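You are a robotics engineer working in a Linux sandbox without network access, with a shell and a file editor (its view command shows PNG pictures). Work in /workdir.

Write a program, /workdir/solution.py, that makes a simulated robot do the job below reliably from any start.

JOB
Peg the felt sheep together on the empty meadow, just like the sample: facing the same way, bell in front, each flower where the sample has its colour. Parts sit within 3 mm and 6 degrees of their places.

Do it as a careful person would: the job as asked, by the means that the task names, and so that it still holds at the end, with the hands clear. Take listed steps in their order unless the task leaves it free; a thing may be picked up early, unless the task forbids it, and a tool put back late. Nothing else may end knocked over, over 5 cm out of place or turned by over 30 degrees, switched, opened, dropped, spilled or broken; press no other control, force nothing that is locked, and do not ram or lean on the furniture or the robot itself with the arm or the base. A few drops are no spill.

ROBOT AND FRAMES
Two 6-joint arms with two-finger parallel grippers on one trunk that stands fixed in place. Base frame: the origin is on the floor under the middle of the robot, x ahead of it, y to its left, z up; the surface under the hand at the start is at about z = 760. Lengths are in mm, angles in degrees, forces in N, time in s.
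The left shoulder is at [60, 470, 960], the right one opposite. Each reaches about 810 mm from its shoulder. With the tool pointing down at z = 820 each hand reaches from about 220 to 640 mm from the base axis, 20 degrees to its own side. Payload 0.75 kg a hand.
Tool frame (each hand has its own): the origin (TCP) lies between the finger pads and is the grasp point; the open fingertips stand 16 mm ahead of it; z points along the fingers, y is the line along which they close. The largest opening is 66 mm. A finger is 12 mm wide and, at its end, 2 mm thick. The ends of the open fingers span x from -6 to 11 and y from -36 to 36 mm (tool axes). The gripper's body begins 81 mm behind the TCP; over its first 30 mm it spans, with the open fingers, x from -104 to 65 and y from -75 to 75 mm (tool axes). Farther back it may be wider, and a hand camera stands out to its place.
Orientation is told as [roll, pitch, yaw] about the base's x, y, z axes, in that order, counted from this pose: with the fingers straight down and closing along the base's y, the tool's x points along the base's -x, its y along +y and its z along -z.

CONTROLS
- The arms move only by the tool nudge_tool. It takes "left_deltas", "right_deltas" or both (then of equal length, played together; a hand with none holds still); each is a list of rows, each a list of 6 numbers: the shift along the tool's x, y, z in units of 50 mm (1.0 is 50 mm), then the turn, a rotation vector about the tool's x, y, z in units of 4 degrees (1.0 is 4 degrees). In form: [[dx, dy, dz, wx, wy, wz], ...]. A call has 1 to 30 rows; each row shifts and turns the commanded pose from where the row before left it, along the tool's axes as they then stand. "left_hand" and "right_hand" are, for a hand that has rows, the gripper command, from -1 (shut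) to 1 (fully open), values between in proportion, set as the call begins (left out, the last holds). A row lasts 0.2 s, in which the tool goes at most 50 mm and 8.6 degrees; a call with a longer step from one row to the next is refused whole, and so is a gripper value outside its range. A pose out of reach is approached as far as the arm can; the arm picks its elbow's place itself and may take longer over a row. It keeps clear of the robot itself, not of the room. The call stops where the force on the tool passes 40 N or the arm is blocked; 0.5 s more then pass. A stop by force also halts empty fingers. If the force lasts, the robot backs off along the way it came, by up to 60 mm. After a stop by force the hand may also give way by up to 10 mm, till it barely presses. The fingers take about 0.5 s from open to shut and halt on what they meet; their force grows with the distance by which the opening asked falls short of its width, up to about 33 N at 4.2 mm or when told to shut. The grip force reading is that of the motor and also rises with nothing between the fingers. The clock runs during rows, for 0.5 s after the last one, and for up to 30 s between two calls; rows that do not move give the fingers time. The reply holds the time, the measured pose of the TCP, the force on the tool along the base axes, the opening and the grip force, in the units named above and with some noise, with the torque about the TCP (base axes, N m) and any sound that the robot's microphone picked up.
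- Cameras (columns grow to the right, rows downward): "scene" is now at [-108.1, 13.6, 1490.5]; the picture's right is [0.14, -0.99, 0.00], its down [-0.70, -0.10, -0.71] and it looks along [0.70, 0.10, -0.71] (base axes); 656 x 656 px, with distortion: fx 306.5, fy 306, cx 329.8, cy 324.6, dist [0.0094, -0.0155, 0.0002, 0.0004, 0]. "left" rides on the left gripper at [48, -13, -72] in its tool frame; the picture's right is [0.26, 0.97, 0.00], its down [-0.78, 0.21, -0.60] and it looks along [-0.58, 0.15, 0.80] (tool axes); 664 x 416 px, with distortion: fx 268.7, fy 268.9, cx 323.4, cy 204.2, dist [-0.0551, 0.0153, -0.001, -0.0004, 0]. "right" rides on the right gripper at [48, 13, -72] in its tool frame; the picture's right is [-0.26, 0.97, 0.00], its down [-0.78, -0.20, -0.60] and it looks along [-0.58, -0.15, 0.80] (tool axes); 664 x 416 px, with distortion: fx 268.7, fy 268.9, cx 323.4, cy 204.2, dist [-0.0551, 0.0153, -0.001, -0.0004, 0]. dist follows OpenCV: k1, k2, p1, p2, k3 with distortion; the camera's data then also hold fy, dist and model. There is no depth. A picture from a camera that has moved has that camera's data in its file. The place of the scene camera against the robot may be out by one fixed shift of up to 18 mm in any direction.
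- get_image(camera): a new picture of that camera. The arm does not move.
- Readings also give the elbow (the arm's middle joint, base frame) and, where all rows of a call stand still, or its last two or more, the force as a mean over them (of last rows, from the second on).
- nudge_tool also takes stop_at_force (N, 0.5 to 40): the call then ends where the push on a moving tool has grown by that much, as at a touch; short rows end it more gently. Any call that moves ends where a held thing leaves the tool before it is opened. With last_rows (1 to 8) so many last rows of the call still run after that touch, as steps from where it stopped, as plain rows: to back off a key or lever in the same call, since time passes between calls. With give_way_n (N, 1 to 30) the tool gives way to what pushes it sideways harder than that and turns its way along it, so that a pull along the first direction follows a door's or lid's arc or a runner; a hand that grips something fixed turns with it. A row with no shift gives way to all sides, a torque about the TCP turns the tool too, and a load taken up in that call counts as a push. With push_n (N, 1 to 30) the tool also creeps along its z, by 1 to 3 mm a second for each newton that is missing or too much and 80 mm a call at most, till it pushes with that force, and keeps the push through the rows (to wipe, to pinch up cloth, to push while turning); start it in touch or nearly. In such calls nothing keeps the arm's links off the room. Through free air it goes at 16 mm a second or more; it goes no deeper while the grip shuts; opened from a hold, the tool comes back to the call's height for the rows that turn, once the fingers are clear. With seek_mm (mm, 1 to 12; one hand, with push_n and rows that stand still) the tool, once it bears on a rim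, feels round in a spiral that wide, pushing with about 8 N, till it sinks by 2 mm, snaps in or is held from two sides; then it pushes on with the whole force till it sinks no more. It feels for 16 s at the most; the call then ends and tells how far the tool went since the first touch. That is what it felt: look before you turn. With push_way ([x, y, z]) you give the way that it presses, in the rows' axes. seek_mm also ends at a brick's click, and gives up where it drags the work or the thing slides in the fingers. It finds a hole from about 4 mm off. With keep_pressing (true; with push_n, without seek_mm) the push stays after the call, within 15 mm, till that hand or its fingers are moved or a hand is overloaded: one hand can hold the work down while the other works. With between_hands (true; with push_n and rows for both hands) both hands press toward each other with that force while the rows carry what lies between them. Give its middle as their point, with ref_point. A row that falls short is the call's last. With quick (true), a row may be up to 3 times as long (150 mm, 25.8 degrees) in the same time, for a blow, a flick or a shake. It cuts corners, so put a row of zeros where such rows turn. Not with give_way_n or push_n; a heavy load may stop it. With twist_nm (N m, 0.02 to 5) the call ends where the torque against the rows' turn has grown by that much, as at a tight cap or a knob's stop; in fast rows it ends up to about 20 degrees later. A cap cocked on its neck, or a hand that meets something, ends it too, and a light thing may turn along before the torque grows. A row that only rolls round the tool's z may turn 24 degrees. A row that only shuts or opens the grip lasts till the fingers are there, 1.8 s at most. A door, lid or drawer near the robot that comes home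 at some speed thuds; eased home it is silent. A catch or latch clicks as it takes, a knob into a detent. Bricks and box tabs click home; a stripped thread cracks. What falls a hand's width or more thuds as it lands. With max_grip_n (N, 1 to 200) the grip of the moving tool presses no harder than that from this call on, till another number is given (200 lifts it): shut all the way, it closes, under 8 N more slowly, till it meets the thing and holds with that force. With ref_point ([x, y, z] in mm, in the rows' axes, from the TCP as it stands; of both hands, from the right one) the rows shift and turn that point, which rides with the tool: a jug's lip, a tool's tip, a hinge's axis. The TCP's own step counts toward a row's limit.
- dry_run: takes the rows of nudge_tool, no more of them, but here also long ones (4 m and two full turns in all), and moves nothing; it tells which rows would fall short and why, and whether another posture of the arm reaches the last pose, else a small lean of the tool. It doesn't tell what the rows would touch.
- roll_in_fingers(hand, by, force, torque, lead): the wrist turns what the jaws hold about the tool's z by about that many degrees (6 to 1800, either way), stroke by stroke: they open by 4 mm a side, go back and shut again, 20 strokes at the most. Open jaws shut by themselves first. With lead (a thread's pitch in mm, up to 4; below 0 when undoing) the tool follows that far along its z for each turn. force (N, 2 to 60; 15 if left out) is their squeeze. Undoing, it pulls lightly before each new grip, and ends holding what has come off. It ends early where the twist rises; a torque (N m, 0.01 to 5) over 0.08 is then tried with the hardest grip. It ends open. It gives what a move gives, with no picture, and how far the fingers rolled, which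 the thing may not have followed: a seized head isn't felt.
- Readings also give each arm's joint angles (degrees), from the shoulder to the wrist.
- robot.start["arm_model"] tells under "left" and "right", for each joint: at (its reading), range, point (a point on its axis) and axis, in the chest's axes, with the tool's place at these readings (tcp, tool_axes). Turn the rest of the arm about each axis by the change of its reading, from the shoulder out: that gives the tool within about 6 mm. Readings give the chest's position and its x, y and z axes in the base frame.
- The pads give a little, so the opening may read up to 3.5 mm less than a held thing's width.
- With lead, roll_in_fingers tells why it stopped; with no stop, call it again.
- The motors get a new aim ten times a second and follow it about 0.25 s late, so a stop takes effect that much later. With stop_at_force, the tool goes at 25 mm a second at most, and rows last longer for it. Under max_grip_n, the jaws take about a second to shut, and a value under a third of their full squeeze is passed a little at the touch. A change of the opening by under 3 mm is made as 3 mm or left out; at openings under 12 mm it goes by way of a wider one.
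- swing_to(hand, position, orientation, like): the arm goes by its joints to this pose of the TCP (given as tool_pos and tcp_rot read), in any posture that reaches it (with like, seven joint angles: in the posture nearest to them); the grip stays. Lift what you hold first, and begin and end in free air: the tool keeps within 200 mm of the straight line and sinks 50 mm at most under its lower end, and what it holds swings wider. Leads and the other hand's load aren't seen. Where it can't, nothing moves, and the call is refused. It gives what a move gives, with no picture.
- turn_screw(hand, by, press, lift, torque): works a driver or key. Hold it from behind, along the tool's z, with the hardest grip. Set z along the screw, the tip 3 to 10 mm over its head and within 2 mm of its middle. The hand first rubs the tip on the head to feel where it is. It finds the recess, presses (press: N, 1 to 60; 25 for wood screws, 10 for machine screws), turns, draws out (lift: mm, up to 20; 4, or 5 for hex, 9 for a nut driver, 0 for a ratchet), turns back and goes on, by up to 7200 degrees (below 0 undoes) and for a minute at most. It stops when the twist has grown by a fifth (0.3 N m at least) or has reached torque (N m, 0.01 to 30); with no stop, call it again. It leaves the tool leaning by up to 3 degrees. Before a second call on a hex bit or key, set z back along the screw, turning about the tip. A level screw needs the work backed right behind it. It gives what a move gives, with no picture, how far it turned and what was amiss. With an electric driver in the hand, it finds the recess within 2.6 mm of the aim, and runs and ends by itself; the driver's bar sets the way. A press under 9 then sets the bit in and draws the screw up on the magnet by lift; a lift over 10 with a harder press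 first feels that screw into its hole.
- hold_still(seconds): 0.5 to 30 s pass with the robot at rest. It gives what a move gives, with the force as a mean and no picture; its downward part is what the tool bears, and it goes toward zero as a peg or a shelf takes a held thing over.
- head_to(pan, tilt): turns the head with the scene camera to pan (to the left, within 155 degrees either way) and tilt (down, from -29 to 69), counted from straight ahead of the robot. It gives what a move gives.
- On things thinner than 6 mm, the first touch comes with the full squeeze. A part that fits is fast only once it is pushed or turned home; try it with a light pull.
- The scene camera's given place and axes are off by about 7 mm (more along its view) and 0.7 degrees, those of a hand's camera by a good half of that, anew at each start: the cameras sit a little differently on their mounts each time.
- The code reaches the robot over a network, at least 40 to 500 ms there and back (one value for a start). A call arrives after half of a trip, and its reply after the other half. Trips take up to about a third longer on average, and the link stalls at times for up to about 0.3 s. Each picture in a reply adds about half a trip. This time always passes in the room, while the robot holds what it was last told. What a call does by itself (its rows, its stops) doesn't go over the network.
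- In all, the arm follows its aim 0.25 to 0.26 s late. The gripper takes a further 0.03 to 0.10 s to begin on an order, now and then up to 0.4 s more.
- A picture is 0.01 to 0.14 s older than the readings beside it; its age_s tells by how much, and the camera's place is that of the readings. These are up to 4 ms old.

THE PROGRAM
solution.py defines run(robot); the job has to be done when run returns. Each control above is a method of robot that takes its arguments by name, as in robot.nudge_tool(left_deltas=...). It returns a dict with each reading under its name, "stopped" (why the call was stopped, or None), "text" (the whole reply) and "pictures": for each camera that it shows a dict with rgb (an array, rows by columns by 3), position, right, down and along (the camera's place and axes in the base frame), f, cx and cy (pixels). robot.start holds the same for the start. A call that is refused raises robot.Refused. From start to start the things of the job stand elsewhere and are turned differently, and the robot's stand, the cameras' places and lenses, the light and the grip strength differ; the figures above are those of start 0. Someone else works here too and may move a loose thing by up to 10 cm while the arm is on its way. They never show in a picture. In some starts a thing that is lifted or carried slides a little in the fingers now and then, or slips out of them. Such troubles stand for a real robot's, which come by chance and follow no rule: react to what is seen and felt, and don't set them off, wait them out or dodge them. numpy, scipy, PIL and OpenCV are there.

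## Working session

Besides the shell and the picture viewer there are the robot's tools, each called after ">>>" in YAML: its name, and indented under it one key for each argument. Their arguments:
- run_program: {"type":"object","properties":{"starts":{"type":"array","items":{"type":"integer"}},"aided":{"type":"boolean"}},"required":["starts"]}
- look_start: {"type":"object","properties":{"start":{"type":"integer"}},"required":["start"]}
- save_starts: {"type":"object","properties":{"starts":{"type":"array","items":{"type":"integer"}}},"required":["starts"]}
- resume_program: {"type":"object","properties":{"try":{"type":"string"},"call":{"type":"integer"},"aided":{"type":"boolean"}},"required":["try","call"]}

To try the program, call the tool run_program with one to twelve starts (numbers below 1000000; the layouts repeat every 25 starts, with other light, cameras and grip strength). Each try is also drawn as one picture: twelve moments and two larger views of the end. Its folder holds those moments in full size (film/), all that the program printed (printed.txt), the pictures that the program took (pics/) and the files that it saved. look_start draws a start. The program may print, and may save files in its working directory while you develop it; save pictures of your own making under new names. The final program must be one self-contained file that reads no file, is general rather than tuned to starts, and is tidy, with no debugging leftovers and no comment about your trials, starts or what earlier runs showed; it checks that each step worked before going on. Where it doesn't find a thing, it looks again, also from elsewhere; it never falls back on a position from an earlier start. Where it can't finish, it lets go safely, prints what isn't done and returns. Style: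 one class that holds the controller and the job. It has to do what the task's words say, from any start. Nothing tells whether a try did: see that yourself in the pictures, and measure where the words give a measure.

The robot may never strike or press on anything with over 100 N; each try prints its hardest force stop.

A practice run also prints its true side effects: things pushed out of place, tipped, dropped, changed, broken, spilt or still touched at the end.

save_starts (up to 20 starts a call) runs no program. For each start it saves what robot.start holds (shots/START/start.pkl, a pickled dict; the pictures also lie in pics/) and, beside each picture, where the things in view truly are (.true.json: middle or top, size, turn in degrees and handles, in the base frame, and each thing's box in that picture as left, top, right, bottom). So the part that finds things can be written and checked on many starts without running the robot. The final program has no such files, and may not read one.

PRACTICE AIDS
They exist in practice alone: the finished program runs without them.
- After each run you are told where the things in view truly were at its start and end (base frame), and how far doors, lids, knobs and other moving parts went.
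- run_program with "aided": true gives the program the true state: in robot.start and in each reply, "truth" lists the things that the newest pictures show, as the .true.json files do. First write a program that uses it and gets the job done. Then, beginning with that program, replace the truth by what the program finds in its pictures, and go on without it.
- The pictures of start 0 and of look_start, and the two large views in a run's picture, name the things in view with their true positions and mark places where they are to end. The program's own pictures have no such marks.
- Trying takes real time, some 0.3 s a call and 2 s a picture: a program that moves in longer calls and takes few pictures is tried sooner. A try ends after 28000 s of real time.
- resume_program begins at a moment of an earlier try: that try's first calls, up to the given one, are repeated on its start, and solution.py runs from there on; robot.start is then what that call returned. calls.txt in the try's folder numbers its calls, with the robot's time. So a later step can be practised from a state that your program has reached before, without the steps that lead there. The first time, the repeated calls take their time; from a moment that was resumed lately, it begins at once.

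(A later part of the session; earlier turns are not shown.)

```bash
cd /workdir && sed -n 272,279p src/e_motion.py; sed -n 1,22p src/f_survey.py; cat src/g_plan.py
```

```text
            if costs[k] >= best[1]:
                break
            joints, eye = self.joints_for(hand, poses[k]), carry(poses[k], arm.mount[:3, 3])
            if self.room(hand, joints, other, 30) >= 30 and self.room(hand, joints, points, 20) >= 20:
                cost = costs[k] + 4 * hidden(eye, sights, screens + [place(gripper(FULL_OPEN)[:4], poses[k])]).mean()
                if cost < best[1] and self.free_route(hand, joints, np.r_[points, other]) is not None:
                    best = (poses[k], cost)
        return best[0]

    # ------------------------------------------------------------ taking stock

    def stance(self, hand, target, swing, lean, spin, distance, back):
        """A pose high above the work from which the hand's camera takes in the target and what is round it."""
        arm, side = self.arms[hand], 1 if hand == "left" else -1
        outward = heading(target - arm.shoulder)
        pose = pointing(outward + swing * side, lean, spin * side)
        pose[:3, 3] = target - [back, 0, 0] - pose[:3, :3] @ (turn("y", -22)[:3, 2] * distance + arm.mount[:3, 3])
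        pose[2, 3] += max(0, SURVEY_HEIGHT - lowest(gripper(FULL_OPEN), pose))
        poses = np.array([shift(*turn("z", outward)[:3, 0] * -step) @ pose for step in range(0, 400, 10)])
        return poses[np.argmin(np.maximum(self.strain(hand, poses), 0.9))]

    def overview(self, target, stances):
        views = []
        for hand in HANDS:
            self.park(OTHER[hand])
            for stance in stances:
                with contextlib.suppress(Trouble):
                    self.travel(hand, self.stance(hand, target, *stance))
                    views.append(self.look(hand))
        return views

    # ------------------------------------------------------------ choosing grasps
    # Tables of costs have one row for each hand and one column for each grasp.

    def reach_cost(self, hand, poses):
        """What it costs to hold the tool at these poses and a little above them; a stretched arm is less steady."""
        costs, lean = np.full(len(poses), np.inf), angle_between(poses[:, :3, 2], np.array(DOWN))
        fair = np.flatnonzero(lean < MOST_LEAN)
        fair = fair[lowest(GRIPPER_BODY, poses[fair]) > TABLE + 5]
        costs[fair] = self.strain(hand, poses[fair]) + (lean[fair] / 50) ** 2 + ramp(lean[fair], 58, MOST_LEAN)
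        fair = np.isfinite(costs)
        elbow = self.joints_for(hand, poses[fair])[:, 2]
        costs[fair] += (0.5 * self.strain(hand, shift(z=HOVER) @ poses[fair])
                        + 3 * ramp(elbow, 65, 25) ** 2 + 3 * ramp(elbow, 40, 25))
        return costs

    def hold_costs(self, land, poses, widths, play=OPEN_PLAY, spare=0.0):
        """What it costs to hold these widths with the tool at these poses, among the things of a relief."""
        costs = np.array([self.reach_cost(hand, poses) for hand in HANDS])
        fair = np.isfinite(costs).any(0)
        if fair.any():
            costs[:, fair] += room_cost(land, poses[fair], np.broadcast_to(widths, fair.shape)[fair], play, spare)[0]
        return costs

    def seat_costs(self, land, seat, grasps):
        """What it costs to fill a seat with these grasps, for each of the part's symmetries."""
        tools = (seat_pose(seat) @ symmetries(seat.kind)[:, None] @ grasps.pose).reshape(-1, 4, 4)
        keys = tools.reshape(-1, 16) @ np.sqrt(np.arange(2, 18))
        _, first, same = np.unique(keys.round(5), return_index=True, return_inverse=True)
        count = len(grasps.width)
        costs = self.hold_costs(land, tools[first], grasps.width[first % count], RELEASE_PLAY, seat.depth - seat.peck)
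        return costs[:, same].reshape(2, -1, count)

    def onward_costs(self, seat, things):
        """What it costs to fill a seat among these things."""
        return self.seat_costs(relief(things), seat, GRASPS[seat.kind]).min(1)

    def own_costs(self, kind):
        """What each grasp of a kind costs by itself; one like a grasp that has failed costs more."""
        grasps = GRASPS[kind]
        return grasps.cost + sum(1.5 * ramp(norm((grasps.pose - pose)[:, :3, 1:3].reshape(-1, 6)), 0.6, 0.2)
                                 for failed, pose in self.failures if failed == kind)

    def pick_costs(self, part, also=()):
        """What it costs to take a part."""
        land, grasps = relief(self.without(part) + list(also)), GRASPS[part.kind]
        return self.hold_costs(land, part.pose @ grasps.pose, grasps.width) + self.own_costs(part.kind)

    def order_of(self, seats, earlier):
        """An order for the seats of a stage in which those filled first are least in the way."""
        def cost_as_last(seat):
            others = [stand_in(other) for other in earlier + seats if other is not seat]
            return np.min(self.onward_costs(seat, self.built + others) + GRASPS[seat.kind].cost) + 0.5 * (seat.kind in COLOURS)

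        seats, order = list(seats), []
        while len(seats) > 1:
            order.insert(0, min(seats, key=cost_as_last))
            seats.remove(order[0])
        return seats + order

    def free_spots(self, things, count=8):
        """Places on the table, well apart, that are far from these things and near the robot."""
        table = ConvexHull(self.table).equations
        grid = np.stack(np.meshgrid(np.arange(240, 660, 15), np.arange(-330, 330, 15)), -1).reshape(-1, 2)
        grid = grid[(grid @ table[:, :2].T + table[:, 2]).max(1) < -5]
        room = KDTree(np.concatenate([cloud(thing)[:, :2] for thing in things])).query(grid)[0]
        spots = []
        for spot in grid[np.argsort(0.1 * norm(grid - [360, 0]) - np.minimum(room, 60))]:
            if all(norm(spot - other) > 65 for other in spots):
                spots.append(spot)
        return [np.r_[spot, TABLE] for spot in spots[:count]]

    def rests_for(self, part, things, land):
        """Free places where a part can be put down on its way: poses on the table or the rack, and seats in the rack."""
        kind, info, rack, rests = part.kind, KINDS[part.kind], self.rack.part, []
        spots, points = self.free_spots(things), thinned(SHAPES[kind], 12)
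        if rack and kind in ("body", "head", "collar"):
            spots += list(carry(rack.pose, [(x, 0, RACK_TOP) for x in (19, 78, 138)]))
        for tilts, step, cost, steady in ((info.usual * (kind not in PEGGED), 15, 0.0, True),
                                          (info.fallen * (part.upset or kind == "tuft"), 30, 2.0, True),
                                          (info.tipping * part.upset, 30, 9.0, False)):
            for spot in spots:
                rests += [Record(pose=pose, seat=None, cost=cost, steady=steady)
                          for pose in resting(kind, tilts, spot, spot[2], step)
                          if headroom(land, carry(pose, points))[MARGINS.index(10)] > -10.5]
        holes = RACK_WIDE_HOLES if kind in ("leg", "ear") else RACK_NARROW_HOLES if kind in PEGGED else []
        for hole, yaw in itertools.product(holes if rack else (), range(0, 360, 15)):
            seat = new_seat(kind, self.rack, shift(*hole, RACK_FLOOR + (kind == "ear")) @ turn("z", yaw), 9)
            if all(norm(thing.pose[:2, 3] - seat_pose(seat)[:2, 3]) > 30 for thing in self.loose if thing is not part):
                rests.append(Record(pose=seat_pose(seat), seat=seat, cost=1.0, steady=True))
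        return rests

    def detours(self, part, onward, hop=HOP, also=()):
        """The rests for a part, what it costs to get on from each, and the costs of going by way of the best one.

        The way from a rest may lead over further rests; each time the part is put down costs a hop.
        Where the part tips over, the way on is not known, and the rest's own cost stands for it."""
        things, grasps, own = self.without(part) + list(also), GRASPS[part.kind], self.own_costs(part.kind)
        land = relief(things)
        rests = self.rests_for(part, things, land)
        holds = np.array([self.hold_costs(land, rest.pose @ grasps.pose, grasps.width)
                          for rest in rests]).reshape(-1, *onward.shape)
        costs = np.full(onward.shape, np.inf)
        for _ in range(3):
            values = np.where([rest.steady for rest in rests], (holds + own + np.minimum(onward, costs)).min((1, 2)), hop)
            values += [hop + rest.cost for rest in rests]
            costs = (holds + values[:, None, None]).min(0, initial=np.inf)
        return Record(land=land, rests=rests, values=values, costs=costs)

    def best_rest(self, hand, detours, spare=REST_SPARE):
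        """The best place to put down the part in the fingers."""
        part, best = self.arms[hand].holds, Record(cost=np.inf)
        for rest, value in zip(detours.rests, np.minimum(detours.values, 30)):
            turns = symmetries(part.kind) if part.kind in PEGGED else np.eye(4)[None]
            tools = rest.pose @ turns @ inv(part.in_hand)
            costs = self.hold_costs(detours.land, tools, part.width, RELEASE_PLAY, spare)[HANDS.index(hand)] + value
            if costs.min() < best.cost:
                best = Record(cost=costs.min(), rest=rest, symmetry=turns[np.argmin(costs)], land=detours.land)
        return best

    def choose_way(self, seat, onward):
        """The part, the hand and the grasp with which to begin filling a seat."""
        picks = {part: self.pick_costs(part) for part in self.loose if part.kind == seat.kind}
        hop, ideal = hop_cost(seat), np.min(onward + GRASPS[seat.kind].cost)
        best = min((best_way(part, costs + onward) for part, costs in picks.items()),
                   key=lambda way: way.cost, default=Record(cost=np.inf))
        for part in sorted(picks, key=lambda part: picks[part].min())[:2]:
            if best.cost > hop + 1 + picks[part].min() + ideal:
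                detours = self.detours(part, onward, hop)
                best = min(best, best_way(part, picks[part] + detours.costs, detours), key=lambda way: way.cost)
        return best

    def held_way(self, hand, seat, onward, detours):
        """How the part in the fingers goes on: into its seat, or to a rest, with one of its symmetries."""
        part = self.arms[hand].holds
        hold = Record(pose=inv(part.in_hand)[None], width=np.array([part.width]))
        costs = self.seat_costs(relief(self.things), seat, hold)[HANDS.index(hand), :, 0]
        way = Record(cost=costs.min(), rest=Record(seat=seat), symmetry=symmetries(part.kind)[np.argmin(costs)])
        if way.cost > hop_cost(seat) + 3 + np.min(onward + GRASPS[part.kind].cost):
            detours = detours or self.detours(part, onward, hop_cost(seat))
            way = min(way, self.best_rest(hand, detours), key=lambda way: way.cost)
        return way
```

```bash
cd /workdir && cat src/h_job.py
```

```text
    # ------------------------------------------------------------ handling a part

    def above(self, hand, pose, least_lift):
        """The pose, raised till the gripper is clear with its fingers wide open or with what they hold."""
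        held = self.arms[hand].holds
        points = np.r_[finger_points(pose, self.arms[hand].opening if held else FULL_OPEN), carry(pose, BODY_POINTS)]
        if held:
            points = np.r_[points, cloud(place(held.shape, pose @ held.in_hand))]
        return shift(z=max(least_lift, -headroom(relief(self.things), points)[MARGINS.index(10 if held else 5.5)])) @ pose

    def spot(self, view, part, doubt, reach):
        """Find a part again near where it was; tells how well it matches."""
        found = recognise([view], part.shape, [part.pose], self.scene_round(part.pose[:3, 3], part), part.floor, doubt, reach)
        if found.rating < FAINT or found.match < 0.4:
            return 0.0
        part.pose = found.pose
        return found.match

    def pick(self, way):
        """Take a part, looking at it from afar and from near, and lift it clear.

        Tells whether it was taken; it is left if it lies otherwise than the way was planned for."""
        hand, part = way.hand, way.part
        self.last_spot, planned = part.pose[:3, 3], part.pose
        self.travel(hand, self.above(hand, part.pose @ way.pose @ shift(z=-15), HOVER))
        far = self.look(hand)
        match = self.spot(far, part, (5, 5, 1.5, 2, 2, 6), 14)
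        if match < CLEAR_MATCH and not np.isfinite(part.floor):
            self.find_again(far, part)
        elif not match:
            raise Trouble(f"the {part.kind} part is not where it should be")
        change = difference(part.pose, planned)
        if norm(change[:3]) > 10 or norm(change[3:]) > 20:
            return False
        self.grip(hand, way.width + OPEN_PLAY)
        self.straight(hand, withdrawn(part.pose @ way.pose, 14), 8)
        views = [self.look(hand), far]
        if not self.spot(views[0], part, (2, 2, 1.5, 1, 1, 3), 4):
            raise Trouble(f"the {part.kind} part is not seen from near by")
        part.doubt = np.array([2, 2, 2.5, 2, 2, 4])
        fit(views, [part], self.scene_round(part.pose[:3, 3], part), (4, 2.5, 2),
            loose_rig(views, part.pose[:3, 3], (0.7, 0.7, 0.7, 0.15, 0.15, 0.15)))
        self.close_in(hand, part.pose @ way.pose, 2.0 if part.kind in FLAT or part.upset else 0.0)
        self.take(way)
        return True

    def close_in(self, hand, tool, sink):
        """Bring the open fingers down round a part; for a flat one they sink so much deeper, or onto what it lies on."""
        self.straight(hand, withdrawn(tool, 6), 5, within=3)
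        self.edge(hand, np.zeros(3), [withdrawn(tool, height)[:3, 3] for height in (3, -sink)], free=False)
        for _ in range(3):
            miss = (self.tool_at(hand) - tool)[:3, 3]
            if norm(miss[:2]) < 1.8 and -3 - sink < miss[2] < 1.5 - sink / 2:
                break
            self.edge(hand, np.zeros(3), [withdrawn(tool, -sink)[:3, 3]], free=miss[2] < 4)

    def take(self, way):
        """Shut the fingers on a part, lift it clear and see that it is held well."""
        hand, part, arm = way.hand, way.part, self.arms[way.hand]
        tool, soft = self.tool_at(hand), part.kind in COLOURS
        self.grip(hand, 0, max_grip_n=KINDS[part.kind].squeeze)
        if not (0.3 * way.width if soft else way.width - 3.5) < arm.opening < way.width + 3:
            self.release(hand, way.width + OPEN_PLAY)
            raise Trouble(f"the fingers missed the {part.kind} part")
        self.loose.remove(part)
        in_hand = inv(tool) @ part.pose
        part.in_hand = shift(y=-carry(in_hand, way.point)[1]) @ in_hand
        part.pivot = inv(part.in_hand) @ shift(*carry(part.in_hand, way.point))
        part.width, part.floor, arm.holds = way.width, -np.inf, part
        if soft:
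            part.shape = squashed(part.shape, way.point, way.pose[:3, 1], arm.opening / way.width)
        self.lift(hand, shift(z=14) @ tool, 4, free=False)
        self.lift(hand, self.above(hand, self.tool_at(hand), 16), 8)
        self.check_hold(hand, [self.look(hand)])

    def check_hold(self, hand, views):
        """See how the part sits in the fingers, which may have turned it."""
        part = self.arms[hand].holds
        scene, tries = self.scene_round(part.pose[:3, 3]), []
        for angle in (0, -18, 18):
            trial = place(part.shape, part.pose @ part.pivot @ turn("y", angle) @ inv(part.pivot), (1, 0.5, 1, 4, 8, 4))
            trial.pivot = part.pivot
            fit(views, [trial], scene, (8, 5, 3, 2))
            tries.append((rate(views, trial, scene) * (0.85 * (trial.count > 40) if angle else 1), trial.pose))
        part.pose = max(tries, key=lambda found: found[0])[1]
        part.in_hand = inv(self.tool_at(hand)) @ part.pose

    def release(self, hand, opening):
        """Open the fingers, draw them up and away, and open them fully."""
        arm = self.arms[hand]
        part, arm.holds = arm.holds, None
        if part:
            part.shape, part.pivot = SHAPES[part.kind], shift(*SHAPES[part.kind][0].centre)
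            self.loose.append(part)
        self.grip(hand, opening)
        self.lift(hand, withdrawn(self.tool_at(hand), 14), 4, free=False)
        self.lift(hand, self.above(hand, self.tool_at(hand) @ shift(z=-15), 15), 8)
        self.grip(hand, FULL_OPEN)

    def put_down(self, hand, way):
        """Put the held part into the seat or on the place that a way leads to, and see that it stays there."""
        part = self.arms[hand].holds
        if not np.isfinite(way.cost):
            raise Trouble(f"the {part.kind} part has nowhere to go")
        if way.rest.seat:
            return self.insert(hand, way.rest.seat, way.symmetry)
        tool = way.rest.pose @ way.symmetry @ inv(part.in_hand)
        self.lay(hand, shift(z=room_cost(way.land, tool, part.width, RELEASE_PLAY)[1]) @ tool)
        part.pose = way.rest.pose
        self.find_again(self.look(hand), part)

    def lay(self, hand, tool):
        """Bring the tool down to a pose from above and let go."""
        self.last_spot = np.r_[tool[:2, 3], TABLE]
        self.travel(hand, self.above(hand, tool, 25))
        self.straight(hand, shift(z=5) @ tool)
        self.edge(hand, np.zeros(3), [tool[:3, 3] + [0, 0, z] for z in (3, 1, -1)], free=False)
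        self.release(hand, self.arms[hand].holds.width + RELEASE_PLAY)

    def group_of(self, seat):
        """The meadow or the rack that a seat belongs to, and all that stands on it."""
        if seat.base is not self.rack:
            return self.built
        return [self.rack.part] + [part for part in self.loose if self.level_at(part.pose[:3, 3]) == TABLE + RACK_TOP]

    def watch(self, hand, seat, earlier=None):
        """Set the other hand's camera where it sees the part meet its seat from the side, across an earlier view."""
        other, side, tip = OTHER[hand], self.tool_at(hand)[:3, 1], carry(self.arms[hand].holds.pose, seat.tip)

        def penalty(back):
            apart = 90 - np.abs(angle_between(back, earlier.pose[:3, 3] - tip) - 90) if earlier else 90
            return 1 - np.abs(back @ side) + 3 * np.abs(back[:, 2] - 0.4) + 5 * ramp(apart, 65, 15)

        sights = np.r_[mouth(seat) + ring(7, z=1, count=6), tip + ring(7, z=4, count=6), [tip + [0, 0, 12]]]
        pose = self.viewpoint(other, sights, 140, penalty, [seat.base.part])
        if pose is not None:
            self.travel(other, pose)

    def measure(self, hand, seat, part, earlier=()):
        """Fit the work, and then a seat's base and the part at it, to new pictures of both hands and to earlier ones."""
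        views = [self.look(hand), self.look(OTHER[hand]), *earlier]
        base, centre, held = seat.base.part, mouth(seat), self.arms[hand].holds
        group = [thing for thing in self.group_of(seat) if thing is not part]
        others = self.scene_round(centre, part, *group)
        base.shape = STANDING_BODY if base.shape is BODY else base.shape
        whole = place(merged(group, group[0].pose), group[0].pose, (4, 4, 3, 1, 1, 2))
        whole.pivot = shift(*carry(inv(whole.pose), centre))
        fit(views, [whole], others + [part], (14, 8, 4), loose_rig(views, centre, (3, 3, 3, 0.4, 0.4, 0.4)))
        if whole.match < 0.25:
            raise Trouble(f"the place of the {part.kind} part is not where it should be")
        move_with(group, whole.pose)
        if base is group[0]:
            base, rest = whole, []
            whole.doubt = np.array([1.5, 1.5, 1.5, 0.5, 0.5, 1])
        else:
            rest = [place(merged([thing for thing in group if thing is not base], whole.pose), whole.pose, [1e-3] * 6)]
            base.doubt = np.array([1.5, 1.5, 0.7, 1.5, 1.5, 2.5])
        if held:
            self.check_hold(hand, views)
        else:
            part.pose = seat_pose(seat) @ part.on_seat
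        part.doubt = np.array([1.5, 0.7, 1.5, 3, 6, 3] if held else [1.5, 1.5, 3, 4, 4, 4])
        fit(views, [base, part] + rest, others, (12,) * (part.kind == "body") + (8, 5, 3, 2),
            loose_rig(views, centre, (1.5, 1.5, 1.5, 0.3, 0.3, 0.3)))
        move_with(group, whole.pose)
        if part.match < 0.3:
            raise Trouble(f"the {part.kind} part is not seen where it should be")
        if held:
            part.in_hand = inv(self.tool_at(hand)) @ part.pose

    def tip_offset(self, hand, seat):
        """Where the held part's peg or hole is, from the mouth of its seat."""
        return carry(self.arms[hand].holds.pose, seat.tip) - mouth(seat)

    def press(self, hand, seat, radius, depth):
        """Lower the held part's peg or hole to this depth in its seat, and there lead it once round a small loop."""
        arm = self.arms[hand]
        height = self.tip_offset(hand, seat)[2]
        heights = np.linspace(height, -depth, int(abs(height + depth) / 2.5) + 2)[1:]
        targets = mouth(seat) + np.r_[np.outer(heights, UP), ring(radius, z=-depth, count=5), [[0, 0, -depth]] * 2]
        path = self.fine_path(hand, carry(arm.holds.in_hand, seat.tip), targets)
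        ways = senses(np.vstack([arm.joints, path]))
        ways[:, 1] = 1
        self.drive(hand, np.vstack([path + arm.sag + ways * JOINT_FRICTION, path[-1] + arm.sag]))

    def sink(self, hand, seat, radius, depth, goal):
        """Press the held part lightly on its seat, and on down to the goal as long as it is seen to go in straight.

        Tells whether it is in."""
        part = self.arms[hand].holds
        self.edge(hand, carry(part.in_hand, seat.tip), [mouth(seat, 2)])
        for extra in (0, 2, 4, 6):
            self.press(hand, seat, radius, depth)
            self.measure(hand, seat, part)
            offset = self.tip_offset(hand, seat)
            if -offset[2] < SUNK or norm(offset[:2]) > 3.5 or seat_error(seat, part.pose)[1] > 14:
                return False
            if -offset[2] > max(0.8 * goal - 0.5, 3.5):
                return True
            radius, depth = 1.2, min(goal + extra, 9) if -offset[2] < 4 else goal + extra
        return -offset[2] > 0.55 * goal

    def insert(self, hand, seat, symmetry):
        """Bring the held part over a seat, sight it from two sides, press it in, let go and see where it is."""
        part = self.arms[hand].holds

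        def tool(height):
            return shift(z=height) @ seat_pose(seat) @ symmetry @ inv(part.in_hand)

        self.last_spot = np.r_[mouth(seat)[:2], TABLE]
        self.travel(hand, self.above(hand, tool(seat.depth), 25))
        self.straight(hand, tool(seat.depth + 10))
        self.watch(hand, seat)
        self.measure(hand, seat, part)
        for radius, depth in PECKS:
            self.straight(hand, tool(seat.depth + 5.5), 3, within=3)
            earlier = self.look(OTHER[hand])
            self.watch(hand, seat, earlier)
            self.measure(hand, seat, part, [earlier])
            cost, short = room_cost(relief(self.things), tool(0), part.width, RELEASE_PLAY, seat.depth - seat.peck + 1)
            if not np.isfinite(cost + self.strain(hand, tool(0), 4)):
                raise Trouble(f"the {part.kind} part sits badly in the fingers")
            if seat_error(seat, part.pose)[1] > 4 or norm(self.tip_offset(hand, seat)[:2]) > 4:
                self.straight(hand, tool(seat.depth + 5.5), 3, within=3)
            if self.sink(hand, seat, radius, depth, seat.depth - (short or -1)):
                break
            self.lift(hand, shift(z=6 - min(self.tip_offset(hand, seat)[2], 0)) @ self.tool_at(hand), 3, free=False)
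        else:
            raise Trouble(f"the {part.kind} part does not go in")
        self.release(hand, part.width + RELEASE_PLAY)
        part.pose, part.on_seat, part.floor, part.upset = seat_pose(seat) @ symmetry, symmetry, seat_floor(seat), False
        self.measure(hand, seat, part)
        group = self.group_of(seat)
        level = shift(*group[0].pose[:2, 3], TABLE) @ turn("z", heading(group[0].pose[:2, 0]))
        move_with(group + [part] * (part not in group), level)

    # ------------------------------------------------------------ the job

    def advance(self, seat):
        """Take a part and put it into a seat, or down where it can be taken better."""
        onward = self.onward_costs(seat, self.things)
        way = self.choose_way(seat, onward)
        if not np.isfinite(way.cost):
            seat.tries += 2
            raise Trouble(f"no {seat.kind} part is in reach")
        self.failures.append((seat.kind, way.pose))
        if self.pick(way):
            part, then = way.part, self.held_way(way.hand, seat, onward, way.detours)
            self.put_down(way.hand, then)
            if then.rest.seat is seat:
                if not sits_well(seat, part.pose):
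                    raise Trouble(f"the {seat.kind} part does not sit well")
                self.loose.remove(part)
                seat.part = part
        self.failures.pop()

    def fetch_early(self, part):
        """Bring a part nearer if the growing sheep would stand in the way to it."""
        seat = [seat for seat in self.seats if seat.kind == part.kind][-1]
        sheep, picks = [stand_in(other) for other in self.seats[:self.seats.index(seat)]], self.pick_costs(part)
        if self.pick_costs(part, sheep).min() > picks.min() + 2:
            detours = self.detours(part, self.onward_costs(seat, self.built + sheep), also=sheep)
            way = best_way(part, picks + detours.costs)
            if np.isfinite(way.cost) and self.pick(way):
                self.put_down(way.hand, self.best_rest(way.hand, detours))

    def put_away(self, hand):
        """Put down the held part where it can be taken again, or else anyhow on a free place of the table."""
        part = self.arms[hand].holds
        seat = next(seat for seat in self.seats if seat.kind == part.kind and not seat.part)
        with contextlib.suppress(Trouble):
            self.lift(hand, self.above(hand, self.tool_at(hand), 20), free=False)
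            self.check_hold(hand, [self.look(hand)])
            self.put_down(hand, self.best_rest(hand, self.detours(part, self.onward_costs(seat, self.things)), 6.0))
        for spot, lean in itertools.product(self.free_spots(self.things), (10, 35)):
            if self.arms[hand].holds:
                tool = shift(*spot) @ pointing(heading(spot - self.arms[hand].shoulder), lean)
                low = min(lowest(part.shape, tool @ part.in_hand), lowest(gripper(FULL_OPEN), tool))
                with contextlib.suppress(Trouble):
                    self.lay(hand, shift(z=TABLE + 1 - low) @ tool)

    def let_go(self):
        """Put down what a hand still holds, and leave both hands open and clear."""
        for hand, arm in self.arms.items():
            if arm.holds:
                self.put_away(hand)
            if arm.holds or arm.opening < FULL_OPEN - 3:
                self.release(hand, arm.opening + RELEASE_PLAY)

    def review(self):
        self.let_go()
        self.take_stock(self.overview(self.ground.part.pose[:3, 3], STANCES[:4]))

    def attempt(self, step, *arguments):
        """Do a step; if it does not work, let go and take stock again."""
        for step in [functools.partial(step, *arguments)] + [self.review] * 3:
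            try:
                return step()
            except (Trouble, self.robot.Refused) as trouble:
                print(f"{trouble}; looking again")
        raise Trouble("the arms cannot go on")

    def next_seat(self):
        """The first empty seat that has all that it rests on, and has not been given up."""
        for seat in self.seats:
            needs = RESTS_ON.get(seat.kind, ())
            if not seat.part and seat.base.part and seat.tries < MOST_TRIES and all(
                    other.part for other in self.seats if other.kind in needs):
                return seat
        return None

    def build(self):
        """Find everything, fill one seat after another, and look the sheep over."""
        self.take_stock(self.begin())
        self.seats = []
        for stage in self.stages:
            self.seats += self.order_of(stage, self.seats)
        for part in [part for part in self.loose if part.kind not in RACKED]:
            if part in self.loose:
                self.attempt(self.fetch_early, part)
        while seat := self.next_seat():
            seat.tries += 1
            self.attempt(self.advance, seat)
            if not self.next_seat():
                self.attempt(self.review)

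    def work(self):
        """Do the job as far as it goes, take the hands away and tell how it went."""
        for step in (self.build, self.let_go, lambda: self.park("left"), lambda: self.park("right")):
            try:
                step()
            except (Trouble, self.robot.Refused) as trouble:
                print(trouble)
        missing = [seat.kind for seat in self.seats if not seat.part] if self.seats else ["the whole sheep"]
        print("not done: " + ", ".join(missing) if missing else "the sheep is finished")


def run(robot):
    SheepBuilder(robot).work()
```

```bash
cd /workdir && cat dev/trace.py dev/n1.py dev/dry.py dev/pl.py dev/rep.py dev/res.py dev/mk.sh dev/ed.py dev/logger.py
```

```text
import time,traceback
NOTES=open('notes.txt','w')
def say(*a): print(*a,file=NOTES,flush=True)
def lean(P): return angle_between(P[:3,2],np.array(DOWN))
def hook(name,after=None,before=None):
    old=getattr(SheepBuilder,name)
    def new(b,*a,**k):
        if before: before(b,*a)
        r=old(b,*a,**k)
        if after: after(b,r,*a)
        return r
    setattr(SheepBuilder,name,new)
def _look(b,v,hand): v.index=sum(t.startswith('pic') for t,_ in b.robot.log)-1;b.lastview=v
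hook('look',_look)
def T_(b): return f"[t{b.robot.last['t']:.0f} c{len(b.robot.log)}]"
def keep(b):
    r=b.robot;b.robot=None;lv=b.__dict__.pop('lastview',None);s=dumps(b);b.robot=r;b.lastview=lv
    r.states.append((len(r.log),s))
def _adv(b,seat): keep(b);b.robot.save();say(T_(b),'SEAT',seat.kind,b.seats.index(seat),'try',seat.tries)
hook('advance',before=_adv)
hook('pick',before=lambda b,w:say(T_(b),' pick',w.part.kind,w.hand,f'lean {lean(w.pose):.0f}/{lean(w.part.pose@w.pose):.0f} w {w.width:.1f} cost {w.cost:.1f}','rest' if w.detours else '',w.part.pose[:3,3].round()),after=lambda b,r,w:r or say('  moved'))
_rec=recognise
def recognise(views,shape,poses,scene,*a,**k):
    r=_rec(views,shape,poses,scene,*a,**k);recognise.last=r;return r
_spot=SheepBuilder.spot
def spot(b,views,part,*a):
    p=part.pose
    try: _spot(b,views,part,*a)
    finally:
        f=recognise.last;say(f'  spot r {f.rating:.2f} m {f.match:.2f} n {f.count}',difference(f.pose,p).round(1));snap(b.robot,'spot '+part.kind,views,[f],b.scene_round(p[:3,3],part),(p@part.pivot)[:3,3])
SheepBuilder.spot=spot
def _grip(b,r,hand,opening):
    if opening==0: say(T_(b),'  grip',b.arms[hand].opening,b.robot.last[hand+'_grip_force'],'F',b.robot.last[hand+'_force'],'q',b.arms[hand].joints.round())
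    elif abs(b.arms[hand].opening-min(opening,66))>2: say('  open',opening,b.arms[hand].opening)
hook('grip',_grip)
def _hold0(b,hand): b.h0=b.arms[hand].holds.in_hand
def _hold(b,r,hand):
    p=b.arms[hand].holds;say('  hold',untwist(inv(p.pivot)@inv(b.h0)@p.in_hand@p.pivot).round(1),b.arms[hand].opening);snap(b.robot,'hold '+p.kind,[b.lastview],[p],[],(p.pose@p.pivot)[:3,3])
hook('check_hold',_hold,_hold0)
hook('held_way',lambda b,w,*a:say(f'  onward {w.cost:.1f}',hasattr(w,'land') and (untwist(w.rest.pose).round(),bool(w.rest.seat))))
def _meas0(b,hand,seat,part): b.m0=(seat_pose(seat),getattr(part,'in_hand',None));b.cur=(seat,part)
def truth_of(b,kind): return [(t['centre'],t['yaw'],t['tilt']) for t in (b.robot.truth or []) if kind in t['name']]
def _meas(b,views,hand,seat,part):
    held=b.arms[hand].holds;rel=untwist(inv(seat_pose(seat)@shift(*seat.tip)@shift(z=seat.depth*bool(held)))@part.pose@shift(*seat.tip))
    say(T_(b),f'  meas w {fit0.whole:.2f} m {part.match:.2f} n {part.count} seat',difference(seat_pose(seat),b.m0[0]).round(1),*(['hand',untwist(inv(part.pivot)@inv(b.m0[1])@part.in_hand@part.pivot).round(1)] if held else []),'rel',rel.round(1))
    snap(b.robot,('meas ' if held else 'left ')+part.kind,views,[seat.base.part,part]+[t for t in b.group_of(seat) if t is not seat.base.part and t is not part],[],mouth(seat,8))
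hook('measure',_meas,_meas0)
def _edge(b,r,hand,point,targets,*a):
    say('   edge',(carry(b.tool_at(hand),point)-targets[-1]).round(1),'dz',round(targets[-1][2]-targets[0][2],1),'F',b.robot.last[hand+'_force'])
hook('edge',_edge)
def _rub0(b,*a): b.c0=len(b.robot.log)
hook('rub',lambda b,r,hand,seat,*a:say('   RUB',seat.kind,a,'calls',len(b.robot.log)-b.c0-2,b.tip_offset(hand,seat).round(1),'F',b.robot.last[hand+'_force'],'sag',b.arms[hand].sag.round(1)),_rub0)
hook('insert',lambda b,r,hand,seat,sym:say('  DONE',seat.kind,np.round(seat_error(seat,b.cur[1].pose),1),f'm {b.cur[1].match:.2f}'))
hook('viewpoint',lambda b,r,*a:r is None and say('  NOVIEW'))
hook('lower',lambda b,r,h,s,g:say('   lower',round(g,1),b.tip_offset(h,s).round(1),r))
def _d0(b,*a): b.t0=time.time()
hook('detours',lambda b,r,*a:say(f'  detours {len(r.rests)} best {r.values.min(initial=99):.1f} in {time.time()-b.t0:.0f}s'),_d0)
_fit0=fit
def fit(views,things,others=(),searches=(8,4,2.5,2),rig=None):
    _fit0(views,things,others,searches,rig)
    if searches==(14,8,4): fit0.whole=things[0].match
fit0=Record(whole=0)
hook('let_go',before=lambda b:say(T_(b),'LETGO',{h:(a.opening,bool(a.holds)) for h,a in b.arms.items()}))
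def _stock(b,views,*a):
    say(T_(b),'STOCK',''.join('#' if s.part else '.' for s in b.seats),[(p.kind,round(getattr(p,'rating',0),2)) for p in b.loose if getattr(p,'rating',0)<.5],'missing',[k for k in KINDS if b.wanted(k)>0]);b.robot.save()
hook('take_stock',_stock)
_ti=Trouble.__init__
def _tinit(s,*a): _ti(s,*a);say('TROUBLE',*a)
Trouble.__init__=_tinit
class Quit(BaseException): pass
LIMIT=3
def _att(b,*a):
    if sum(s.tries for s in b.seats)-sum(bool(s.part) for s in b.seats)>LIMIT+4: raise Quit
hook('attempt',before=_att)
_run=run;_print=print
def run(robot):
    global print
    R=Logged(robot);t0=time.time()
    print=lambda *a,**k:_print(*a,**k) if k else _print(*a,file=NOTES,flush=True)
    try: _run(R)
    except Quit: say('QUIT')
    except Exception: say(traceback.format_exc())
    finally: say('END',R.last['t'],time.time()-t0);R.save()
import sys,re,glob
for f in sorted(glob.glob(f'/workdir/runs/{sys.argv[1]}*/notes.txt')):
    out=[];rub=0
    for l in open(f):
        if 'SEAT' in l: m=re.match(r'\[t(\d+) c(\d+)\] SEAT (\w+)',l);out.append(f'\n  c{m[2]} {m[3]}' if out and ('!' in out[-1] or 'STOCK' in out[-1]) else f'| c{m[2]} {m[3]}')
        elif ' pick ' in l: m=re.search(r'pick (\w+) (\w+) lean (\S+) w \S+ cost (\S+) (rest)?',l);out.append(f'{m[2][0].upper()}{m[3]}'+(f'~{m[1]}' if m[5] else ''))
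        elif 'RUB' in l: out.append('r')
        elif 'DONE' in l: out.append(re.sub(r'\s+',' ',l[l.index('['):l.index(']')+1]))
        elif 'TROUBLE' in l: out.append('!'+l[8:].strip()[:70])
        elif 'moved' in l: out.append('MOVED')
        elif 'STOCK' in l: out.append(l[l.index('STOCK'):].strip().replace("'",''))
        elif 'END' in l or 'QUIT' in l or 'Error' in l or 'finished' in l or 'not done' in l: out.append(l.strip()[:150])
    print(f.split('/')[-2],' '.join(out).replace('r r','rr').replace('r r','rr'))
import sys,pickle,json,os,numpy as np
DD=f'/tmp/dry/{int(sys.argv[1]):02d}_{sys.argv[2]}';os.makedirs(DD,exist_ok=True);os.chdir(DD)
exec(compile(open('/workdir/solution.py').read(),'/workdir/solution.py','exec'))
def kind_of(n): return n.split()[0] if 'flower' in n else 'meadow' if 'meadow' in n else n.split()[-1]
class Dry:
    Refused=RuntimeError
    def __init__(s,n):
        s.start=pickle.load(open(f'/workdir/shots/{n}/start.pkl','rb')); s.start['truth']=json.load(open(f'/workdir/shots/{n}/pics/000_scene.true.json'))['things']
        s.r=dict(s.start,stopped=None,text=''); s.p={h:read_pose(s.start,h) for h in HANDS}; s.n=0;s.k=0;s.rows=0;s.width=20
        s.arm={h:arm_geometry(s.start,h) for h in HANDS};s.q={h:inverse(s.arm[h],s.p[h]) for h in HANDS}
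    def nudge_tool(s,**kw):
        s.n+=1;s.r['t']+=.5
        for h in HANDS:
            for row in kw.get(h+'_deltas',[]):
                d=np.array(row)*[50,50,50,4,4,4]; assert norm(d[:3])<=50 and norm(d[3:])<=8.6; s.p[h]=s.p[h]@twist(d);s.rows+=1;s.r['t']+=.2
                c=inverse(s.arm[h],s.p[h])-JOINT_SAG;assert np.isfinite(c).all();s.q[h]=np.clip(s.q[h],c-JOINT_FRICTION,c+JOINT_FRICTION)
            P=forward(s.arm[h],s.q[h])[2];s.r[h+'_joint angles']=np.insert(s.q[h],2,0)
            if h+'_hand' in kw: s.r[h+'_gripper_width']=33*(1+kw[h+'_hand']) or s.width
            s.r[h+'_tool_pos']=P[:3,3]; s.r[h+'_tcp_rot']=Rotation.from_matrix((P@turn('y',180))[:3,:3]).as_euler('xyz',degrees=True)
        return dict(s.r)
    def head_to(s,**k): return dict(s.r)
    def get_image(s,camera): s.k+=1; p=dict(s.start['pictures'][camera]);p['rgb']=p['rgb']*0+128; return {'pictures':{camera:p}}
d=Dry(int(sys.argv[1]))
def begin(b):
    for h in HANDS: b.park(h)
    for t in d.start['truth']:
        kind=kind_of(t['name']);P=shift(t['centre'][0],t['centre'][1],760 if kind=='ear' else t['foot_top_z'][0])@turn('z',t['yaw'])
        if kind=='ear': P=P@turn('z',-6.6)@shift(0,-15.5,0.6)@turn('x',-28.4)@turn('y',-12.6)
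        if kind=='meadow': b.ground.part=place(MEADOW,P);continue
        th=place(SHAPES[kind],P,floor=776 if kind in RACKED else -np.inf);th.kind=kind;th.upset=False;b.loose.append(th)
    b.find_rack();b.stages=sheep_seats(b.ground,COLOURS,int(sys.argv[2]));b.seats=sum(b.stages,[]);b.table=[t.pose[:2,3] for t in b.things]
SheepBuilder.begin=begin;SheepBuilder.take_stock=lambda b,v:None
LIKELY=-1
_fit=fit
def fit(views,things,others=(),searches=(2,),rig=None):
    _fit(views,things,others,searches[-1:],rig)
    for t in things: t.match=1
def rp(b,views,kind,poses,*a,**k): t=place(SHAPES[kind],b.lastrest.pose);t.kind=kind;t.rating=1;t.upset=t.pose[2,2]<.7;return t
SheepBuilder.recognise_part=rp
hook('put_down',before=lambda b,h,r:setattr(b,'lastrest',r.rest))
hook('pick',before=lambda b,w:setattr(d,'width',w.width))
def search(view,thing,poses,reach,scene=()): return [Record(pose=p,score=0) for p in poses]
def rate(*a): return .5
Logged.save=lambda s:None
keep=snap=lambda *a:None
SheepBuilder.overview=lambda *a:[]
run(d); _print('calls',d.n,'rows',d.rows,'pics',d.k)
exec(open('/workdir/dev/lib.py').read())
def kind_of(n): return n.split()[0] if 'flower' in n else 'meadow' if 'meadow' in n else n.split()[-1]
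def from_truth(n):
    b=SheepBuilder(Record(start=start_of(n)))
    for t in truth_of(n):
        kind=kind_of(t['name'])
        if kind not in KINDS and kind!='meadow': continue
        P=shift(t['centre'][0],t['centre'][1],760 if kind=='ear' else t['foot_top_z'][0])@turn('z',t['yaw'])
        if kind=='ear': P=P@turn('z',-6.6)@shift(0,-15.5,0.6)@turn('x',-28.4)@turn('y',-12.6);P=shift(z=760-lowest(EAR,P))@P
        if kind=='meadow': b.ground.part=place(MEADOW,P);continue
        th=place(SHAPES[kind],P,floor=776 if kind in RACKED else -np.inf);th.kind=kind;th.upset=False;b.loose.append(th)
    b.find_rack();b.stages=sheep_seats(b.ground,COLOURS,0);b.seats=sum(b.stages,[]);b.table=[t.pose[:2,3] for t in b.things]
    return b
def lean(P): return angle_between(P[:3,2],np.array(DOWN))
def fill(b,seat,part): b.loose.remove(part);part.pose=seat_pose(seat);seat.part=part
def plan_all(n):
    b=from_truth(n);b.seats=[];out=[f'{n:2d}']
    for st in b.stages: b.seats+=b.order_of(st,b.seats)
    for seat in b.seats:
        if not any(p.kind==seat.kind for p in b.loose): out.append('NO '+seat.kind);seat.part=stand_in(seat);continue
        on=b.onward_costs(seat,b.things);txt=''
        for _ in range(4):
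            seat.tries+=1;w=b.choose_way(seat,on);part=w.part
            txt+=f'{w.hand[0].upper()}{lean(part.pose@w.pose):.0f}:{w.cost:.1f}'
            if not np.isfinite(w.cost): break
            arm=b.arms[w.hand];arm.holds=part;part.in_hand=inv(w.pose);part.width=w.width;b.loose.remove(part)
            then=b.held_way(w.hand,seat,on,w.detours);arm.holds=None;b.loose.append(part)
            if then.rest.seat is seat: break
            part.pose=then.rest.pose;txt+='^' if then.rest.seat else '~'
        out.append(seat.kind[:2]+' '+txt);fill(b,seat,part)
    print(' | '.join(out),flush=True)
if __name__=='__main__':
    for n in sys.argv[1:]: plan_all(int(n))
exec(open('/workdir/dev/lib.py').read())
class Replay:
    Refused=RuntimeError
    def __init__(s,run,call):
        s.L=load(run);s.k=call;P=iter(shots(run));s.P={k:next(P) for k,(t,r) in enumerate(s.L) if t.startswith('pic')}
    def nudge_tool(s,**k):
        t,r=s.L[s.k]
        if t!='nudge_tool': raise EOFError(f'desync at {s.k}')
        s.k+=1;return r
    def get_image(s,camera):
        while s.k not in s.P: s.k+=1
        t,h,p,r=s.P[s.k];s.k+=1
        if h!=camera: raise EOFError(f'desync pic at {s.k}')
        return {'pictures':{h:p}}
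def state(run,call):
    b=loads(dict(pickle.load(open(f'/workdir/runs/{run}/states.pkl','rb')))[call]);b.robot=Replay(run,call);return b
def restore(robot,run,call):
    b=loads(dict(pickle.load(open(f'/workdir/runs/{run}/states.pkl','rb')))[call]);b.robot=R=Logged(robot);R.last={'t':0};b.note(R.nudge_tool(left_deltas=[[0.]*6]));return b
def true(b,word,near=None):
    T=[t for t in b.robot.truth or [] if word in t['name']]
    if near is not None: T=sorted(T,key=lambda t:norm(t['centre']-near))[:1]
    return [(t['centre'],t['yaw'],t['tilt']) for t in T]
def extra(r): return [l for l in r['text'].split('\n') if not l.startswith(('left_','right_','chest','head','t:'))]
#!/bin/bash
cd /workdir; cat src/*.py dev/logger.py $1 > solution.py; python3 -c "import ast;ast.parse(open('solution.py').read())"
def sub(f,a,b):
    s=open(f).read();assert s.count(a)==1,(f,a,s.count(a));open(f,'w').write(s.replace(a,b))
def between(f,a,b,new):
    s=open(f).read();assert s.count(a)==1,(f,a,s.count(a));i=s.index(a);j=s.index(b,i+1) if b else len(s);open(f,'w').write(s[:i]+new+s[j:])
A,B,C,E,F,G,H=['/workdir/src/'+n+'.py' for n in 'a_geom b_shapes c_vision e_motion f_survey g_plan h_job'.split()]


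import pickle
np.set_printoptions(precision=2,suppress=True,linewidth=180)
def plain(t): return dict(pose=t.pose.copy(),floor=t.floor,shape=t.shape,kind=getattr(t,'kind',''))
def snap(R,tag,views,things,others,point): R.extra.append((tag,[dict(pose=v.pose.copy(),fingers=[plain(f) for f in v.fingers],index=v.index) for v in views],[plain(t) for t in things],[plain(t) for t in others],np.array(point)))
class Logged:
    def __init__(s,robot): s.r=robot; s.start=robot.start; s.Refused=robot.Refused; s.log=[]; s.tag=''; s.last=robot.start; s.extra=[]; s.states=[]; s.truth=robot.start.get('truth')
    def __getattr__(s,name):
        def call(**kw):
            r=getattr(s.r,name)(**kw)
            if r.get('truth'): s.truth=r['truth']
            if name=='get_image': s.log.append(('pic '+s.tag,dict(r,pictures={h:{k:v for k,v in p.items() if k!='rgb'} for h,p in r['pictures'].items()})))
            else:
                s.last=r; s.log.append((name,dict(r,args=kw)))
                if r.get('stopped'): print('   STOPPED',len(s.log),r['stopped'])
            return r
        return call
    def save(s): pickle.dump(s.log,open('log.pkl','wb')); pickle.dump(s.extra,open('extra.pkl','wb')); pickle.dump(s.states,open('states.pkl','wb'))
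CAL5={'left':([-0.52,0,0.31,2.16,0.58,0.39],[-10.99,0.04,4.29,0.34,0.32,-0.08],[48.5,-13,-72.2,-31.2,-24,72.4]),
      'right':([-1.81,-0.08,0.4,3.2,2.85,0.94],[-3.38,5.59,-8.75,-0.09,-0.24,0.1],[48.5,12.8,-72.8,-25.7,-33.4,100.8])}
def cal5(b):
    for h,(q,m,n) in CAL5.items(): b.arms[h].offsets=np.array(q); b.arms[h].mount=shift(*m[:3])@twist(n)@twist([0,0,0]+m[3:])
import io
class Pick(pickle.Pickler):
    def persistent_id(s,o): return o.__name__ if o is Thing or o is SheepBuilder else None
class Unpick(pickle.Unpickler):
    def persistent_load(s,name): return globals()[name]
def dumps(o): f=io.BytesIO();Pick(f).dump(o);return f.getvalue()
def loads(s): return Unpick(io.BytesIO(s)).load()
```

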